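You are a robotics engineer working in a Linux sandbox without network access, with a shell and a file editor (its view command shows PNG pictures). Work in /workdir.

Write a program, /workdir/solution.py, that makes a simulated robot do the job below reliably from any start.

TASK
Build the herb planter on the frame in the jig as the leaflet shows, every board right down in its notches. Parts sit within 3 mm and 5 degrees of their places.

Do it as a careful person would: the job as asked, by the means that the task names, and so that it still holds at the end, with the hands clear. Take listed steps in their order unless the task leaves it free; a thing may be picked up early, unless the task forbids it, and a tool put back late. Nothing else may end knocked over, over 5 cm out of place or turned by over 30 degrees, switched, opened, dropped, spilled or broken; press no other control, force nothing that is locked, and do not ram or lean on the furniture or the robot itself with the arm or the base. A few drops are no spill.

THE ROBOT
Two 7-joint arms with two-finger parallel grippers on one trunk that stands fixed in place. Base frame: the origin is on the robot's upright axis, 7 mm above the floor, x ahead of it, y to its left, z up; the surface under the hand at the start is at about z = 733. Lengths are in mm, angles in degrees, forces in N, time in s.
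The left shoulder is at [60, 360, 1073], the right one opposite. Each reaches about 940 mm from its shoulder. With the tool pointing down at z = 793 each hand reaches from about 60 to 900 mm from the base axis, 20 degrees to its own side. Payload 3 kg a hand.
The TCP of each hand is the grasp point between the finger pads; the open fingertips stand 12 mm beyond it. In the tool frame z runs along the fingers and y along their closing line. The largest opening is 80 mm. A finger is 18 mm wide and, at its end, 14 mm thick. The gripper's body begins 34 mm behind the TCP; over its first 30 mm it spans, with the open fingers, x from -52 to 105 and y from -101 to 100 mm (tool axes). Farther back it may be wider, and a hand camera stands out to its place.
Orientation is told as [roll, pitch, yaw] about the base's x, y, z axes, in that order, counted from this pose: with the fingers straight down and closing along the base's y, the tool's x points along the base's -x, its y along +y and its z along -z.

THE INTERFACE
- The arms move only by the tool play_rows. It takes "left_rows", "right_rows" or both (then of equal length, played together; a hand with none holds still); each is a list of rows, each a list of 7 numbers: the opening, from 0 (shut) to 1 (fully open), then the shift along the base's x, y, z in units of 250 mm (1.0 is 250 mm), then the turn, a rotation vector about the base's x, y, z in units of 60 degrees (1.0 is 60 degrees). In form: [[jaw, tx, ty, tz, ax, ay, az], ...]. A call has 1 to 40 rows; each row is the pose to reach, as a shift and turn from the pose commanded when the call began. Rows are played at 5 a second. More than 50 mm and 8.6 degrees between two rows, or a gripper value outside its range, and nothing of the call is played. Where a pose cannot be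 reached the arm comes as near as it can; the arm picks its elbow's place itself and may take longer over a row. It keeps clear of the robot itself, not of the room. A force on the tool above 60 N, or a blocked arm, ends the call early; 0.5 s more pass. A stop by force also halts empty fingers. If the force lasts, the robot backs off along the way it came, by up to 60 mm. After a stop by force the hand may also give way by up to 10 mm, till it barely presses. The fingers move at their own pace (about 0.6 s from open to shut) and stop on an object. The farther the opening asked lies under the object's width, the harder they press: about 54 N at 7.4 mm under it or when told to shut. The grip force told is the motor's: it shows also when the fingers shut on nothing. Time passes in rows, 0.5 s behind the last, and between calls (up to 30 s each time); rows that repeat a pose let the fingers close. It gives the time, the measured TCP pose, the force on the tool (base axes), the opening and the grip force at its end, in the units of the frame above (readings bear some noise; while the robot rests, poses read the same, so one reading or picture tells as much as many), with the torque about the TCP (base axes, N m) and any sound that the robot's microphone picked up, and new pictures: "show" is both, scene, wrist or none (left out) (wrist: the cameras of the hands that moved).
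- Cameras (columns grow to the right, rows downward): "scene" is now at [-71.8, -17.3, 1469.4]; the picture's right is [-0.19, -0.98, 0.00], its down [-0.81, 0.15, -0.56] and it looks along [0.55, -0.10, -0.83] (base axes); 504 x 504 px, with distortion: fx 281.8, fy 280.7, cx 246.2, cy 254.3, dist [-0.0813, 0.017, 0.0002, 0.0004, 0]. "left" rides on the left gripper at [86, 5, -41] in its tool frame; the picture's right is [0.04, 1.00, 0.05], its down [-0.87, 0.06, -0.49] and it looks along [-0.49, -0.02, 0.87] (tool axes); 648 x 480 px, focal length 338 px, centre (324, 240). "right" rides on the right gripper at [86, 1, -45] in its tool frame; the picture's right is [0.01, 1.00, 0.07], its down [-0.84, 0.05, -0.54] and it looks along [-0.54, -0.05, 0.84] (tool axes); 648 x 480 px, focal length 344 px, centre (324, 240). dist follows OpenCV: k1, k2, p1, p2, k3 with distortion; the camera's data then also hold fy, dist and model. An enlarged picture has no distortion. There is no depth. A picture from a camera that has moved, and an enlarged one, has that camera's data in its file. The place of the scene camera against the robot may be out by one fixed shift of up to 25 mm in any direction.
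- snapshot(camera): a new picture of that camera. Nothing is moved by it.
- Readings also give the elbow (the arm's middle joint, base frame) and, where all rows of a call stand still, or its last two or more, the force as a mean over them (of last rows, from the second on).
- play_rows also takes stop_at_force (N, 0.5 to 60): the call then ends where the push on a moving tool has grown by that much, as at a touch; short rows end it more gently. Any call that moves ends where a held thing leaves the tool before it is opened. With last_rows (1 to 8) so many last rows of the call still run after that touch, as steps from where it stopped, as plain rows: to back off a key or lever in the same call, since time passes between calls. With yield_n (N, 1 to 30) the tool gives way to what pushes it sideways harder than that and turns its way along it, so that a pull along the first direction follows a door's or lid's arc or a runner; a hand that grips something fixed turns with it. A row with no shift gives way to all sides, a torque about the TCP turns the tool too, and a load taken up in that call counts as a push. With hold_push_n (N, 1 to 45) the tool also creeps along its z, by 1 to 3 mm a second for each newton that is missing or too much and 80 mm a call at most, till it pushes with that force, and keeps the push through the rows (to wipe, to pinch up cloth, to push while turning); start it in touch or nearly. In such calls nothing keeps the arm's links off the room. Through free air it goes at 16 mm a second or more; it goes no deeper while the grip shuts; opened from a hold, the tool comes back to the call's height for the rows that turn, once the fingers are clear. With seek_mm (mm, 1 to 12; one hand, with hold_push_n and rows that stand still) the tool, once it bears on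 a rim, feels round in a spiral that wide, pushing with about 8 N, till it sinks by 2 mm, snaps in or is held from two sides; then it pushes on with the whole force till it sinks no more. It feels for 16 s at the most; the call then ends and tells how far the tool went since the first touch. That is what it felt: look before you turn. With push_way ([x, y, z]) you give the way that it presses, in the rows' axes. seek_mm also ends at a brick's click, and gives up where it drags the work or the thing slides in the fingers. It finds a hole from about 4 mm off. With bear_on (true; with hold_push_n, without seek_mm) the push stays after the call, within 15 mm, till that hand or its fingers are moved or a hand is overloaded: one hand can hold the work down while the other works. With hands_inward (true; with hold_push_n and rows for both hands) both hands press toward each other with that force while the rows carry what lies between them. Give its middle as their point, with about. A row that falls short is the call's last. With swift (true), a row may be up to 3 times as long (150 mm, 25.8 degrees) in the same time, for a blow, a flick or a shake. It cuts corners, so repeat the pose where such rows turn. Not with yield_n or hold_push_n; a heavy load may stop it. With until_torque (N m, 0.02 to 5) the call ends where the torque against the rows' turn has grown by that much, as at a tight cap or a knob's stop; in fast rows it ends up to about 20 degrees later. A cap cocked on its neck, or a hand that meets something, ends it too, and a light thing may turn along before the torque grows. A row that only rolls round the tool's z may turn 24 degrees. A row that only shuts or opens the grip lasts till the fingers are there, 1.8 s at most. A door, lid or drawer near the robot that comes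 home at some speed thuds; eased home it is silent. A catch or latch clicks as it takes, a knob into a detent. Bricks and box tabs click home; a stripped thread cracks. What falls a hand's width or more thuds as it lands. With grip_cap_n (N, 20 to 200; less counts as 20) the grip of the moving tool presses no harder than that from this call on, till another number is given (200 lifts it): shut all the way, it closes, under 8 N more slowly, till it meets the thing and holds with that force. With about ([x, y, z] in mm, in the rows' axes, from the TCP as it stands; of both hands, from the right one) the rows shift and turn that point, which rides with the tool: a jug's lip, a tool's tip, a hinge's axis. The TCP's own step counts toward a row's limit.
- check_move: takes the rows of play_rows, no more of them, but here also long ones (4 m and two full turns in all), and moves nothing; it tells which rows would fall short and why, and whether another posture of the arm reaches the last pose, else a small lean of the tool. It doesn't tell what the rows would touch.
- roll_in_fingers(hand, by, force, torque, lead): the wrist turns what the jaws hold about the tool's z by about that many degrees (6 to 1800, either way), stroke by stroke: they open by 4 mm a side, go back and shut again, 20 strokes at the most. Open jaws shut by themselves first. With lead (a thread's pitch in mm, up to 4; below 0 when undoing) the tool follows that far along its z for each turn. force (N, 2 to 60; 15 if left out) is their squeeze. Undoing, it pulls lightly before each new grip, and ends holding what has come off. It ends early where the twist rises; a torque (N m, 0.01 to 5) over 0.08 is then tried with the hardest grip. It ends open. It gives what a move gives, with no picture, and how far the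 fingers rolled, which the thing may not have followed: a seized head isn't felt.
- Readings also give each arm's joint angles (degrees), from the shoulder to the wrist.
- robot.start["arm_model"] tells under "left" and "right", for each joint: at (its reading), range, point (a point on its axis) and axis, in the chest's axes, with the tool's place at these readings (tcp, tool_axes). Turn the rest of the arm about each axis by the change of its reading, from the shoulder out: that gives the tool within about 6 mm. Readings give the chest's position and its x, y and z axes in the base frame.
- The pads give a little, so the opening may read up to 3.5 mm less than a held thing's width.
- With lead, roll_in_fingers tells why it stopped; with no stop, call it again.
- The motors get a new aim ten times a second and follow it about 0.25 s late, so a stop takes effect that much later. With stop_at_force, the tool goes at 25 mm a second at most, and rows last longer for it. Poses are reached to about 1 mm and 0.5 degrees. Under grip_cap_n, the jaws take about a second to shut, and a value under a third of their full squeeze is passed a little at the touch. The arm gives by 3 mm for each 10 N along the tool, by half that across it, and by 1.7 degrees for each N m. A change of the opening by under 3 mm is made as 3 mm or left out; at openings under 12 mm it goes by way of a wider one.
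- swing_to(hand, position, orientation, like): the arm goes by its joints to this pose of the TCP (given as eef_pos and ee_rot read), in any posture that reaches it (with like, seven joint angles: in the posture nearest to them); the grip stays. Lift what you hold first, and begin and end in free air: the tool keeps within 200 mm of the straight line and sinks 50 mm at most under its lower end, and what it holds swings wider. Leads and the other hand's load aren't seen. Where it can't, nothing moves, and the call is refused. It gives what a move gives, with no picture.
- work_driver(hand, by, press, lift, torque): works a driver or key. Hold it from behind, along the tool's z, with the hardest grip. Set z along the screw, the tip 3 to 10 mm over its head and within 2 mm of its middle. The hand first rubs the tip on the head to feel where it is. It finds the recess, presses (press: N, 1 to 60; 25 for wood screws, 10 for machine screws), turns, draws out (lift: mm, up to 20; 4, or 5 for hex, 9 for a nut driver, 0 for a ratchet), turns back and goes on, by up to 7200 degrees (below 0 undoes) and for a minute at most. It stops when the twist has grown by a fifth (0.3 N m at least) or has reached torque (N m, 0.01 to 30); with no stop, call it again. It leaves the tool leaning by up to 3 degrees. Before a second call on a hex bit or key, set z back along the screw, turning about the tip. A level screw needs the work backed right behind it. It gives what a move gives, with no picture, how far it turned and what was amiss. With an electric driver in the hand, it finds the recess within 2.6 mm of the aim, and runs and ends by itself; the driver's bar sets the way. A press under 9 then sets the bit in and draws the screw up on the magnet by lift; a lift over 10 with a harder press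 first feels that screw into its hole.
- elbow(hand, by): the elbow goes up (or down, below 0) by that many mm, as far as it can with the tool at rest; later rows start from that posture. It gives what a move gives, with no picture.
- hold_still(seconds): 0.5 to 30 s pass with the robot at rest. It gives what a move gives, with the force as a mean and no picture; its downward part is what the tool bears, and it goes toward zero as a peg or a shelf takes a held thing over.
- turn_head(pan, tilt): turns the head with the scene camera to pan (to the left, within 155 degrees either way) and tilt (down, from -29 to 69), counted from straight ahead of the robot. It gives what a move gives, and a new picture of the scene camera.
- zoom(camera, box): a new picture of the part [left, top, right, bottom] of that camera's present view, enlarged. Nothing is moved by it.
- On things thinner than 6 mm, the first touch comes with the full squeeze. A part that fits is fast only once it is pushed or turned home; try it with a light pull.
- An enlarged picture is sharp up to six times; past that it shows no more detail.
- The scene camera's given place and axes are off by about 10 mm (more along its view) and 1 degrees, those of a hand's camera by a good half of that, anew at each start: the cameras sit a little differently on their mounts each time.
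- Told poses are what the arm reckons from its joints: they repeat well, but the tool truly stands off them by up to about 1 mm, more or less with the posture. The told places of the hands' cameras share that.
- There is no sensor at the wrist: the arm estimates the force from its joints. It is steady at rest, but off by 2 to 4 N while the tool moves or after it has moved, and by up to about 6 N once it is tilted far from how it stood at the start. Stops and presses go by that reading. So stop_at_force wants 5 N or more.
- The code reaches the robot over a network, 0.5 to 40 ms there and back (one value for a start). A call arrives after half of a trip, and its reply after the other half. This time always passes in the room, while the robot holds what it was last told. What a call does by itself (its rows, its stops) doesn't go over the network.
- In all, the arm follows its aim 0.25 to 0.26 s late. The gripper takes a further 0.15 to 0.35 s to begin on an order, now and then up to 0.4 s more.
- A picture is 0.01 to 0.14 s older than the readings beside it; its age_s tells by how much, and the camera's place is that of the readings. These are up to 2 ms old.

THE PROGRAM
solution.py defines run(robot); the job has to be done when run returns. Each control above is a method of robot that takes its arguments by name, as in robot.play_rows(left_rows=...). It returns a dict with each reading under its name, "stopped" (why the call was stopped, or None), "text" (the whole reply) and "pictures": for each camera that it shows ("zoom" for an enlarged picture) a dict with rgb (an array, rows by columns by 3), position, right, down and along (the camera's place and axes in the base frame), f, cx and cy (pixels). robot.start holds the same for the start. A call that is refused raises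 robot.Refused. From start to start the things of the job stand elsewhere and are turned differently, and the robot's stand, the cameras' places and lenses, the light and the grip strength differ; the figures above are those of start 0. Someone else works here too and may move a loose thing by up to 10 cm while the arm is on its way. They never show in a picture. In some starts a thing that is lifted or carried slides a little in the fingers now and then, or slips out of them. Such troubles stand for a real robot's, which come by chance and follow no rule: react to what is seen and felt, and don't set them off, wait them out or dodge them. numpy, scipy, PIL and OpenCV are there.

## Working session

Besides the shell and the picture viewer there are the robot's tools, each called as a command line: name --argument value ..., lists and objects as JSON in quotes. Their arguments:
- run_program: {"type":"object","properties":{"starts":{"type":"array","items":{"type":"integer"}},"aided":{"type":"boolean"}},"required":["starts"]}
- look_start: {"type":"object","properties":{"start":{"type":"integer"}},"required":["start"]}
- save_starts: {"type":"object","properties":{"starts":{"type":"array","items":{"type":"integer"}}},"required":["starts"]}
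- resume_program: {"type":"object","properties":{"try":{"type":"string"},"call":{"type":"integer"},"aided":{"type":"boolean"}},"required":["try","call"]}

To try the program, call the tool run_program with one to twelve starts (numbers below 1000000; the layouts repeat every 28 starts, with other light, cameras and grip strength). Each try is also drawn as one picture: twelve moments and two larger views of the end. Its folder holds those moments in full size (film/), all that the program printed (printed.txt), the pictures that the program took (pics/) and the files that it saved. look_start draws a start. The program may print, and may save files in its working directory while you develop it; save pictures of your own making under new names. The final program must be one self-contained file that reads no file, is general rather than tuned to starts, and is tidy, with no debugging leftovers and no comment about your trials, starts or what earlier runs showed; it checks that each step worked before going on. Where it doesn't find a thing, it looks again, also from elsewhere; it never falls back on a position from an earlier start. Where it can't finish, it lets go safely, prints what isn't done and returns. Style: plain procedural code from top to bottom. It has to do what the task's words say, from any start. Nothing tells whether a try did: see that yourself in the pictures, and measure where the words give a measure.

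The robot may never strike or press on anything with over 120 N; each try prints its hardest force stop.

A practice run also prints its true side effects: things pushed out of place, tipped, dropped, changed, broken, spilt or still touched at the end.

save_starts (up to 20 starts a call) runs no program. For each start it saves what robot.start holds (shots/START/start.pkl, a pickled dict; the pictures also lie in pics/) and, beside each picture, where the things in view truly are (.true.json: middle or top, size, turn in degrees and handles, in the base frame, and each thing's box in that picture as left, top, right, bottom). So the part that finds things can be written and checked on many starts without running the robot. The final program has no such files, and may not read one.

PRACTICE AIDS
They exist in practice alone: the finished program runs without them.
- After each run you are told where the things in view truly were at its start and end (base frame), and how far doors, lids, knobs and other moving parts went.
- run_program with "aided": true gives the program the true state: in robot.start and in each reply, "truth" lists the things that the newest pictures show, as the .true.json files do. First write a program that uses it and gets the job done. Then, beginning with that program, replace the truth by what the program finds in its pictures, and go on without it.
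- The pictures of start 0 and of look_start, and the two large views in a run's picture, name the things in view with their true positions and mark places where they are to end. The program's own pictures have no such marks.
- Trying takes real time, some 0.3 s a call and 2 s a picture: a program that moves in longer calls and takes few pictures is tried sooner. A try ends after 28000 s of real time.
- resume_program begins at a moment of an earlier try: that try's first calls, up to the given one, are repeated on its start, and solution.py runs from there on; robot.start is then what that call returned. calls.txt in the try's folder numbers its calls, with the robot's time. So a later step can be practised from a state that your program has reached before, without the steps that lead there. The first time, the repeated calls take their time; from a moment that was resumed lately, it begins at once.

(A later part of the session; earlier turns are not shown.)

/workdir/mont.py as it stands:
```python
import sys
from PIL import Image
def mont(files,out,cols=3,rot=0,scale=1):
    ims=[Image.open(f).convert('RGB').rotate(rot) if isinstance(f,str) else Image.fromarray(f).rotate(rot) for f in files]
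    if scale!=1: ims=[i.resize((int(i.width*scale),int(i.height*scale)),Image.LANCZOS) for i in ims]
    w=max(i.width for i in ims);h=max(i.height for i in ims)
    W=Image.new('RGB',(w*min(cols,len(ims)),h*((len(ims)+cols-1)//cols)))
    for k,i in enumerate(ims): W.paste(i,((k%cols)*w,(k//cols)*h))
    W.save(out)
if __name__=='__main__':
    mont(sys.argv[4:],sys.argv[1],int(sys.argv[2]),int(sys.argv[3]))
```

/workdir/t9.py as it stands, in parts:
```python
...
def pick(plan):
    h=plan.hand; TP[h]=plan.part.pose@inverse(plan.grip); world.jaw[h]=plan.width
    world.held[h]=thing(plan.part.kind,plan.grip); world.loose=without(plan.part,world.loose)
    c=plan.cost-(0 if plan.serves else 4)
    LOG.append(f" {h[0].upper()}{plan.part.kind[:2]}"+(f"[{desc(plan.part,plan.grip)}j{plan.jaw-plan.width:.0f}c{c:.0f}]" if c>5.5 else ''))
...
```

run_program --starts '[0,18]' --aided true

```text
start 0: the program ran to its end; ended at 639 s after 595 calls; force stops 0; side effects: none; picture: runs/010_start0/film.png
truly, at the start (base frame, mm): floor slat middle [843.0, -562.0, 741.0], turned -6.0 degrees; floor slat middle [803.0, -471.0, 741.0], turned -100.0 degrees; floor slat middle [589.0, -722.0, 741.0], turned -35.0 degrees; long notched board middle [516.0, -618.0, 754.0], turned 177.0 degrees; long notched board middle [658.0, 30.0, 754.0], turned -12.0 degrees; short notched board middle [639.0, -377.0, 740.0], turned -9.0 degrees; short notched board middle [600.0, -431.0, 754.0], turned -13.0 degrees; long notched board middle [668.0, 69.0, 754.0], turned -7.0 degrees; long notched board middle [622.0, 119.0, 754.0], turned -6.0 degrees; short notched board middle [442.0, -440.0, 740.0], turned 75.0 degrees; short notched board middle [565.0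, -496.0, 754.0], turned -3.0 degrees; long notched board middle [660.0, -15.0, 754.0], turned -5.0 degrees; long notched board middle [603.0, 267.0, 754.0], turned -167.0 degrees; short notched board middle [632.0, -576.0, 754.0], turned -10.0 degrees; short notched board middle [346.0, -146.0, 754.0], turned 74.0 degrees; dowelled strip middle [717.0, 173.0, 751.0], turned 163.0 degrees
truly, at the end (base frame, mm): floor slat middle [609.0, -202.0, 763.0], turned -7.0 degrees; floor slat middle [652.0, -144.0, 763.0], turned 174.0 degrees; floor slat middle [639.0, -269.0, 763.0], turned -6.0 degrees; long notched board middle [516.0, -618.0, 754.0], turned 177.0 degrees; long notched board middle [352.0, -418.0, 754.0], turned -96.0 degrees; short notched board middle [639.0, -377.0, 740.0], turned -9.0 degrees; short notched board middle [600.0, -431.0, 754.0], turned -13.0 degrees; long notched board middle [457.0, -184.0, 754.0], turned -96.0 degrees; long notched board middle [622.0, 119.0, 754.0], turned -6.0 degrees; short notched board middle [442.0, -440.0, 740.0], turned 75.0 degrees; short notched board middle [565.0, -496.0, 754.0], turned -3.0 degrees; long notched board middle [704.0, -213.0, 764.0], turned 84.0 degrees; long notched board middle [603.0, 267.0, 754.0], turned -167.0 degrees; short notched board middle [632.0, -576.0, 754.0], turned -10.0 degrees; short notched board middle [346.0, -146.0, 754.0], turned 74.0 degrees; dowelled strip middle [717.0, 173.0, 751.0], turned 163.0 degrees

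start 18: the program ran to its end; ended at 174 s after 100 calls; force stops 0; side effects: none; picture: runs/010_start18/film.png
truly, at the start (base frame, mm): floor slat middle [804.0, -287.0, 753.0], turned 85.0 degrees; floor slat middle [939.0, -378.0, 753.0], turned 14.0 degrees; floor slat middle [773.0, -483.0, 753.0], turned 134.0 degrees; long notched board middle [753.0, 68.0, 752.0], turned 3.0 degrees; long notched board middle [611.0, 127.0, 752.0], turned -174.0 degrees; short notched board middle [674.0, -285.0, 764.0], turned -13.0 degrees; short notched board middle [621.0, -339.0, 764.0], turned 0.0 degrees; long notched board middle [630.0, -375.0, 764.0], turned -4.0 degrees; long notched board middle [693.0, 220.0, 764.0], turned 5.0 degrees; short notched board middle [632.0, 177.0, 764.0], turned 1.0 degrees; short notched board middle [400.0, -81.0, 764.0], turned -77.0 degrees; long notched board middle [625.0, 271.0, 764.0], turned 1.0 degrees; long notched board middle [781.0, 391.0, 752.0], turned -166.0 degrees; short notched board middle [635.0, -485.0, 764.0], turned -2.0 degrees; short notched board middle [664.0, -583.0, 752.0], turned 120.0 degrees; dowelled strip middle [664.0, -428.0, 761.0], turned 7.0 degrees
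truly, at the end (base frame, mm): floor slat middle [804.0, -287.0, 753.0], turned 85.0 degrees; floor slat middle [939.0, -378.0, 753.0], turned 14.0 degrees; floor slat middle [773.0, -483.0, 753.0], turned 134.0 degrees; long notched board middle [753.0, 68.0, 752.0], turned 3.0 degrees; long notched board middle [611.0, 127.0, 752.0], turned -174.0 degrees; short notched board middle [674.0, -285.0, 764.0], turned -13.0 degrees; short notched board middle [621.0, -339.0, 764.0], turned 0.0 degrees; long notched board middle [630.0, -375.0, 764.0], turned -4.0 degrees; long notched board middle [693.0, 220.0, 764.0], turned 5.0 degrees; short notched board middle [632.0, 177.0, 764.0], turned 1.0 degrees; short notched board middle [400.0, -81.0, 764.0], turned -77.0 degrees; long notched board middle [625.0, 271.0, 764.0], turned 1.0 degrees; long notched board middle [781.0, 391.0, 752.0], turned -166.0 degrees; short notched board middle [635.0, -485.0, 764.0], turned -2.0 degrees; short notched board middle [664.0, -583.0, 752.0], turned 120.0 degrees; dowelled strip middle [664.0, -428.0, 761.0], turned 7.0 degrees
```

```bash
cd /workdir && sed -i 's/plan.width/plan.grasp.width/' t9.py; cut -c1-190 runs/010_start18/log.txt; head -75 runs/010_start0/log.txt | cut -c1-190; grep -c . runs/010_start0/log.txt
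```

```text
  43   64.7 loose [3, 6, 6, 2, 2] [0.61 0.63 0.69]
  43   64.7 --- checkpoint 0 elbows [-147.0, 438.0, 1314.1] [-147.0, -369.0, 1325.1]
  43   64.7 SLIDE right cap [ 876.18 -124.05  776.61] [ 0.62 -0.15 -0.77] [-25.  -43.3   0. ]
  46   84.2 confirm cap [ 0.49  0.36 -0.   -0.    0.    0.07] 0.79 False
  48   87.3 feel [ 0.23 -0.51  0.19 -0.27 -0.14 -0.07] [-0.7, 0.6, -0.2] None
  49   90.1 feel [ 0.53 -0.01 -0.21 -0.27 -0.14 -0.07] [0.2, 0.9, -1.7] None
  51   91.8 confirm cap [-2.66  0.08 -0.   -0.    0.   -0.07] 0.19 True
  51   91.8 SETBACK things are not where they were
  91  145.7 loose [3, 6, 6, 2, 2] [0.68 0.69 0.69]
  91  145.7 --- checkpoint 0 elbows [-146.0, 462.0, 1305.1] [-146.0, -363.8, 1326.1]
  91  145.7 SLIDE right cap [ 873.46 -128.3   776.61] [ 0.62 -0.16 -0.77] [-25.  -43.3   0. ]
  93  161.0 confirm cap [ 0.52  0.7  -0.    0.    0.    0.07] 0.76 False
  95  164.1 feel [ 0.33  0.19  0.29 -0.12  0.13 -0.28] [0.3, 1.1, 0.0] None
  96  167.1 feel [ 0.43 -0.   -0.01  0.17  0.06  0.08] [-0.2, 0.4, -2.0] None
  98  168.9 confirm cap [-2.8  -2.53 -0.    0.    0.    0.03] 0.19 True
  98  168.9 SETBACK things are not where they were
 100  174.2 --- checkpoint 0 elbows [-145.0, 462.1, 1305.0] [-141.9, -326.0, 1327.1]
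 100  174.2 END 0
  49   70.2 loose [3, 6, 6, 2, 2] [0.77 0.78 0.8 ]
  49   70.2 --- checkpoint 0 elbows [-145.0, 465.0, 1304.2] [-148.0, -393.1, 1323.0]
  49   70.2 SLIDE right cap [ 865.25 -259.11  763.15] [ 0.59 -0.25 -0.77] [-35.36 -35.36   0.  ]
  51   91.1 confirm cap [-0.42  0.49 -0.   -0.   -0.    0.16] 0.82 False
  53   94.1 feel [ 0.87  0.12  3.15  0.03 -0.12  0.09] [0.3, -1.9, 4.3] None
  54   97.0 feel [ 0.43  1.08  3.45  0.07 -0.24  0.15] [2.7, 0.2, 7.6] None
  56   98.8 confirm cap [-0.92  0.49  0.   -0.   -0.    0.07] 0.82 False
  56   98.8 --- checkpoint 0 elbows [-145.0, 465.0, 1304.2] [355.1, -327.0, 1209.0]
  56   98.8 PICK right slat 2 [ 802.49 -471.59  739.73] grip [-0.    0.   13.39] jaw 58.24 cost 3.76 True
  58  103.6 confirm slat [ 0.03  0.59  0.    0.   -0.    0.07] 0.77 False
  60  106.6 feel [ 0.28  0.51 -0.32  0.02  0.1  -0.08] [-0.3, -1.2, 2.0] None
  61  108.5 grip 41.1 42.24 54.2 [-0.4, -1.1, 2.1]
  64  113.7 in hand [ 0.09 -0.16 -0.01  0.18 -0.24  0.03] 0.73
  66  114.8 in hand [ 0.04 -0.01  0.02  0.17 -0.1   0.05] 0.71
  66  114.8 planter [ 0.22 -0.94  1.23 -0.08 -0.09 -0.  ] 0.63
  66  114.8 hover [ 0.11 -0.58 -0.08  0.04 -0.03 -0.06]
  67  116.0 above [-0.04  0.46  0.67 -0.28  0.08  0.07]
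  68  117.9 feel [ 0.96  0.26  3.62  0.19 -0.27 -0.03] [2.9, 0.0, 5.0] None
  71  121.2 planter [ 0.32 -0.87  1.13 -0.05  0.    0.02] 0.79
  71  121.2 SEATED slat 0 [0.08 0.34 0.27] [0.11 0.01 0.02] 0.79
  71  121.2 --- checkpoint 1 elbows [-145.0, 465.0, 1304.2] [282.1, -262.9, 1292.0]
  71  121.2 PICK right slat 2 [ 843.01 -563.    739.73] grip [0.26 0.   7.5 ] jaw 58.24 cost 3.4 True
  73  124.9 confirm slat [ 0.43  0.14  0.   -0.   -0.    0.  ] 0.82 False
  75  128.2 feel [ 0.4   0.35  0.14 -0.16  0.32  0.13] [1.1, 1.0, 1.3] None
  76  130.0 grip 41.2 42.24 53.8 [0.9, 0.8, 1.1]
  79  134.8 in hand [-0.3   0.16  0.31  0.01  0.23 -0.11] 0.78
  81  135.9 in hand [-0.01 -0.09  0.08 -0.04  0.07  0.11] 0.77
  81  135.9 planter [ 0.54 -0.7   1.21 -0.01 -0.06 -0.06] 0.46
  81  135.9 hover [ 0.1  -0.29 -0.01  0.19 -0.04 -0.05]
  82  137.1 above [-0.2   0.41 -0.45 -0.16  0.09  0.12]
  83  139.0 feel [ 0.7   0.31  3.7  -0.07 -0.02 -0.37] [-1.0, -0.5, 7.0] None
  86  142.4 planter [ 0.25 -0.77  1.48 -0.08 -0.04 -0.02] 0.71
  86  142.4 SEATED slat 1 [0.19 0.47 0.3 ] [-0.16  0.16 -0.47] 0.75
  86  142.4 --- checkpoint 2 elbows [-145.0, 464.9, 1305.0] [268.0, -274.0, 1309.0]
  86  142.4 PICK right slat 2 [ 587.96 -722.62  739.73] grip [ 0.    0.   13.39] jaw 58.24 cost 3.28 True
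  88  146.0 confirm slat [-0.15 -0.18  0.   -0.   -0.    0.01] 0.78 False
  90  149.1 feel [ 0.69 -0.01  0.48  0.01  0.   -0.08] [0.7, 1.5, 0.7] None
  91  150.9 grip 41.1 42.24 53.6 [0.9, 0.0, 1.1]
  94  155.5 in hand [-0.1   0.13  0.19  0.01  0.07 -0.13] 0.73
  96  156.6 in hand [ 0.15 -0.01  0.35  0.08  0.04 -0.01] 0.81
  96  156.6 planter [ 0.12 -0.82  1.38 -0.09  0.05 -0.02] 0.61
  96  156.6 hover [ 0.11  0.17  0.01  0.1  -0.27  0.18]
  97  157.8 above [-0.04 -0.5   0.19  0.19  0.02 -0.24]
  98  159.7 feel [ 0.66  0.6   3.44 -0.03 -0.16  0.17] [1.1, 1.5, 3.2] None
 101  163.1 planter [-0.1  -0.88  1.52 -0.07  0.09 -0.02] 0.77
 101  163.1 SEATED slat 2 [0.21 0.78 0.24] [0.27 0.15 0.12] 0.77
 101  163.1 --- checkpoint 3 elbows [-145.0, 464.9, 1305.0] [273.9, -311.9, 1315.0]
 105  163.1 PICK right long 2 [660.26 -14.72 752.08] grip [-28.74   0.    13.94] jaw 30.79 cost 2.84 True
 107  165.9 confirm long [ 0.21 -1.14  0.    0.   -0.    0.04] 0.75 False
 109  169.2 feel [ 0.37  0.15  0.09 -0.19  0.03 -0.18] [1.2, -0.8, 1.4] None
 110  170.5 grip 14.2 14.79 53.7 [1.5, -1.3, 4.3]
 113  175.3 in hand [ 0.17 -0.01 -0.22 -0.27  0.07  0.13] 0.64
 115  176.5 in hand [-0.06 -0.    0.33 -0.04  0.17 -0.01] 0.66
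 115  176.5 planter [ 0.67 -0.08  1.2  -0.02  0.01 -0.04] 0.79
 115  176.5 hover [ 0.34  0.17  0.11 -0.09  0.14  0.03]
 116  177.6 above [ 0.46  0.19 -0.37 -0.07  0.22  0.07]
 117  180.3 feel [ 0.76  0.09  3.65 -0.02 -0.26  0.04] [0.0, 0.5, 6.9] None
 120  184.0 planter [ 0.48  0.01  0.93  0.01 -0.03  0.04] 0.72
 120  184.0 SEATED long 3 [-0.09  0.51  2.07] [ 0.03  0.52 -0.01] 0.78
 120  184.0 --- checkpoint 4 elbows [-145.0, 464.9, 1305.0] [315.0, -300.1, 1269.1]
 121  184.0 PICK right long 2 [657.42  29.95 752.08] grip [-28.74  -0.    13.94] jaw 24.79 cost 2.89 True
 123  187.7 confirm long [-0.52 -0.39  0.   -0.   -0.    0.12] 0.8 False
 125  190.9 feel [ 0.04  0.7   0.29  0.02  0.1  -0.07] [1.7, -2.8, 0.0] None
 126  192.2 grip 14.2 14.79 54.1 [1.6, -1.5, -0.3]
 129  196.9 in hand [ 0.02  0.2  -0.47  0.21 -0.22  0.26] 0.64
 131  198.0 in hand [ 0.09 -0.08  0.39 -0.03 -0.1  -0.02] 0.66
 131  198.0 planter [ 0.57 -0.32  1.45  0.01 -0.02 -0.01] 0.73
 131  198.0 hover [ 0.18 -0.16  0.25  0.15  0.07  0.27]
 132  199.2 above [0.51 1.64 2.75 0.24 0.07 0.07]
 133  200.7 feel [-5.19  1.54 23.67  0.08  1.41  0.38] [-1.3, -1.3, 1.2] stopped in row 5 (right hand): the force on the tool changed by as much as was asked; the commanded pose now lies on 
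 136  202.7 in hand [-0.06  0.16 -0.41  0.21  0.11  0.15] 0.65
 138  203.8 in hand [ 0.03 -0.06  0.16 -0.13 -0.07 -0.  ] 0.65
 138  203.8 planter [ 0.44  0.34  1.24  0.01 -0.03 -0.01] 0.6
 138  203.8 hover [ 0.43  0.14  0.23 -0.    0.02  0.22]
 139  205.0 above [ 0.43  0.46  2.61  0.29 -0.13 -0.18]
424
```

```bash
cd /workdir && sed -n '75,200p' runs/010_start0/log.txt | grep -v -e 'in hand' -e hover -e planter | cut -c1-130 | head -50; ls runs/010_start0/pics | grep png | tr '\n' ' ' | cut -c1-900; python mont.py /tmp/m.png 3 180 runs/010_start0/pics/{086,101,115,120,131,138}_right.png
```

```text
 139  205.0 above [ 0.43  0.46  2.61  0.29 -0.13 -0.18]
 140  206.2 feel [-0.07  0.56 30.33  0.55  0.41  0.11] [-1.9, 0.1, 5.1] stopped in row 4 (right hand): the force on the tool chang
 146  210.4 above [ 0.26  0.04  2.13  0.29 -0.03  0.12]
 147  211.7 feel [-0.34  1.34 29.75 -0.    0.01 -0.18] [-2.1, 1.4, 4.8] stopped in row 4 (right hand): the force on the tool chang
 153  215.8 above [ 0.47  0.96  2.29  0.25 -0.16  0.25]
 154  217.1 feel [ 0.77  0.86 30.61  0.36 -0.08  0.32] [-1.7, 1.3, 3.6] stopped in row 4 (right hand): the force on the tool chang
 160  221.2 above [-0.26 -0.02  1.42  0.2  -0.21  0.21]
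 161  222.5 feel [-0.66  0.18 29.45  0.41 -0.14  0.18] [-1.9, -0.5, 2.7] stopped in row 4 (right hand): the force on the tool chan
 167  226.6 above [-0.37  1.5   2.42  0.28 -0.08  0.15]
 168  227.9 feel [-0.27  1.1  30.74  0.28 -0.08  0.25] [-0.2, -0.2, 4.0] stopped in row 4 (right hand): the force on the tool chan
 170  228.8 SET DOWN [ 348.22 -439.44  775.54]
 172  233.3 feel [ 0.68  0.14  1.76  0.01  0.06 -0.  ] [-1.2, -0.5, 4.7] None
 174  236.0 --- checkpoint 4 elbows [-145.0, 464.9, 1305.0] [131.0, -381.0, 1391.0]
 175  236.0 PICK right long 2 [668.27  69.42 752.08] grip [-28.74  -0.    13.94] jaw 30.79 cost 2.8 True
 177  240.2 confirm long [-0.76 -0.13  0.   -0.   -0.    0.14] 0.8 False
 179  243.5 feel [ 0.62 -0.37  0.88  0.12  0.2  -0.05] [1.0, 0.0, -1.1] None
 180  244.8 grip 14.1 14.79 53.7 [1.3, -0.6, 1.3]
 186  251.9 above [0.12 0.89 2.02 0.34 0.14 0.22]
 187  253.2 feel [ 0.02  1.39 30.44  0.38 -0.43  0.03] [-0.6, 1.3, 0.5] stopped in row 4 (right hand): the force on the tool chang
 193  257.4 above [-0.03 -0.15  1.86  0.4   0.1   0.05]
 194  258.6 feel [ 0.57  0.65 30.39  0.11  0.23  0.12] [-2.1, 2.4, 3.6] stopped in row 4 (right hand): the force on the tool chang
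 200  262.8 above [ 0.11  1.21  3.06  0.68 -0.32  0.1 ]
 201  264.1 feel [ 0.11  1.21 31.28  0.48 -0.3   0.2 ] [0.7, 0.9, 3.3] stopped in row 4 (right hand): the force on the tool change
 207  268.2 above [ 0.62  1.12  2.76  0.28 -0.23  0.11]
 208  269.5 feel [ 0.22  0.92 30.78  0.28 -0.23  0.21] [0.4, 0.3, 3.8] stopped in row 4 (right hand): the force on the tool change
 214  273.6 above [ 0.75  0.68  2.32  0.53 -0.44 -0.24]
 215  274.9 feel [ 1.25  0.48 30.54  0.45 -0.24  0.1 ] [-1.2, 0.7, 3.4] stopped in row 4 (right hand): the force on the tool chang
 221  279.1 above [ 0.23  0.35  2.49  0.37 -0.2   0.07]
 222  280.4 feel [ 0.63  0.75 30.91  0.4   0.09  0.18] [0.8, 2.8, 3.5] stopped in row 4 (right hand): the force on the tool change
 224  281.3 SET DOWN [ 453.2  -209.88  777.81]
 226  285.2 feel [ 0.9   1.08  1.69  0.24 -0.2   0.1 ] [0.9, 2.9, 2.7] None
 228  287.6 --- checkpoint 4 elbows [-144.9, 464.1, 1305.0] [204.0, -313.1, 1362.0]
 229  287.6 PICK right long 2 [ 455.9  -187.3   751.05] grip [-28.74   0.    13.94] jaw 30.79 cost 2.38 True
 231  289.0 confirm long [ 3.96  0.71  0.   -0.    0.    0.21] 0.76 False
 233  292.1 feel [-0.48  0.39 -0.3  -0.07 -0.11  0.16] [-1.7, 0.0, 1.5] None
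 234  293.6 grip 14.1 14.79 54.1 [-1.2, -0.3, 2.0]
 238  296.6 SET DOWN [ 453.41 -208.88  774.45]
 240  300.5 feel [ 0.69 -0.32  0.75 -0.34  0.04  0.1 ] [1.2, 1.0, 2.8] None
 242  302.9 --- checkpoint 4 elbows [-144.9, 464.1, 1305.0] [208.0, -311.0, 1359.9]
 243  302.9 PICK right long 2 [ 455.49 -187.03  750.28] grip [-28.74  -0.    13.94] jaw 30.79 cost 2.38 True
 245  304.3 confirm long [ 1.2  -0.69  0.   -0.    0.   -0.15] 0.71 False
 247  307.4 feel [ 0.03  0.09  0.25  0.13 -0.12  0.07] [-0.2, 2.3, -0.8] None
 248  308.7 grip 14.1 14.79 54.0 [0.0, 2.3, -0.5]
 252  311.8 SET DOWN [ 453.21 -209.3   773.17]
 254  315.7 feel [ 0.59  0.5   1.43  0.24  0.11 -0.07] [1.3, 0.3, 5.8] None
 256  317.9 --- checkpoint 4 elbows [-144.9, 464.1, 1305.0] [210.1, -311.1, 1359.1]
 257  317.9 PICK right long 2 [ 456.16 -187.16  750.6 ] grip [-28.74  -0.    13.94] jaw 30.79 cost 2.38 True
 259  319.3 confirm long [ 0.12  0.16 -0.   -0.    0.    0.03] 0.74 False
 261  322.6 feel [ 0.63  0.31  0.27  0.08  0.04 -0.05] [-0.8, 1.5, -0.6] None
 262  323.9 grip 14.1 14.79 54.1 [-0.9, 1.6, -0.4]
000_left.png 000_right.png 000_scene.png 005_right.png 007_right.png 009_right.png 012_right.png 014_right.png 016_right.png 019_right.png 021_right.png 025_left.png 027_left.png 030_left.png 032_left.png 035_left.png 037_left.png 039_left.png 042_left.png 046_right.png 048_right.png 050_right.png 053_right.png 055_right.png 058_right.png 062_right.png 068_right.png 071_right.png 078_right.png 080_right.png 086_right.png 089_right.png 096_right.png 098_right.png 104_right.png 106_right.png 113_right.png 115_right.png 121_right.png 127_right.png 134_right.png 136_right.png 142_right.png 145_right.png 152_right.png 154_right.png 160_right.png 162_right.png 167_right.png 169_right.png 175_right.png 177_right.png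 182_right.png 184_right.png 190_right.png 192_right.png 196_right.png 204_right.png 210_right.png 212_right.png 218_right.png 220_right.png 225_right.png 227_right.png 232_right.pngTraceback (most recent call last):
  File "/workdir/mont.py", line 11, in <module>
    mont(sys.argv[4:],sys.argv[1],int(sys.argv[2]),int(sys.argv[3]))
    ~~~~^^^^^^^^^^^^^^^^^^^^^^^^^^^^^^^^^^^^^^^^^^^^^^^^^^^^^^^^^^^^
  File "/workdir/mont.py", line 4, in mont
    ims=[Image.open(f).convert('RGB').rotate(rot) if isinstance(f,str) else Image.fromarray(f).rotate(rot) for f in files]
         ~~~~~~~~~~^^^
    fp = builtins.open(filename, "rb")
FileNotFoundError: [Errno 2] No such file or directory: 'runs/010_start0/pics/101_right.png'
```

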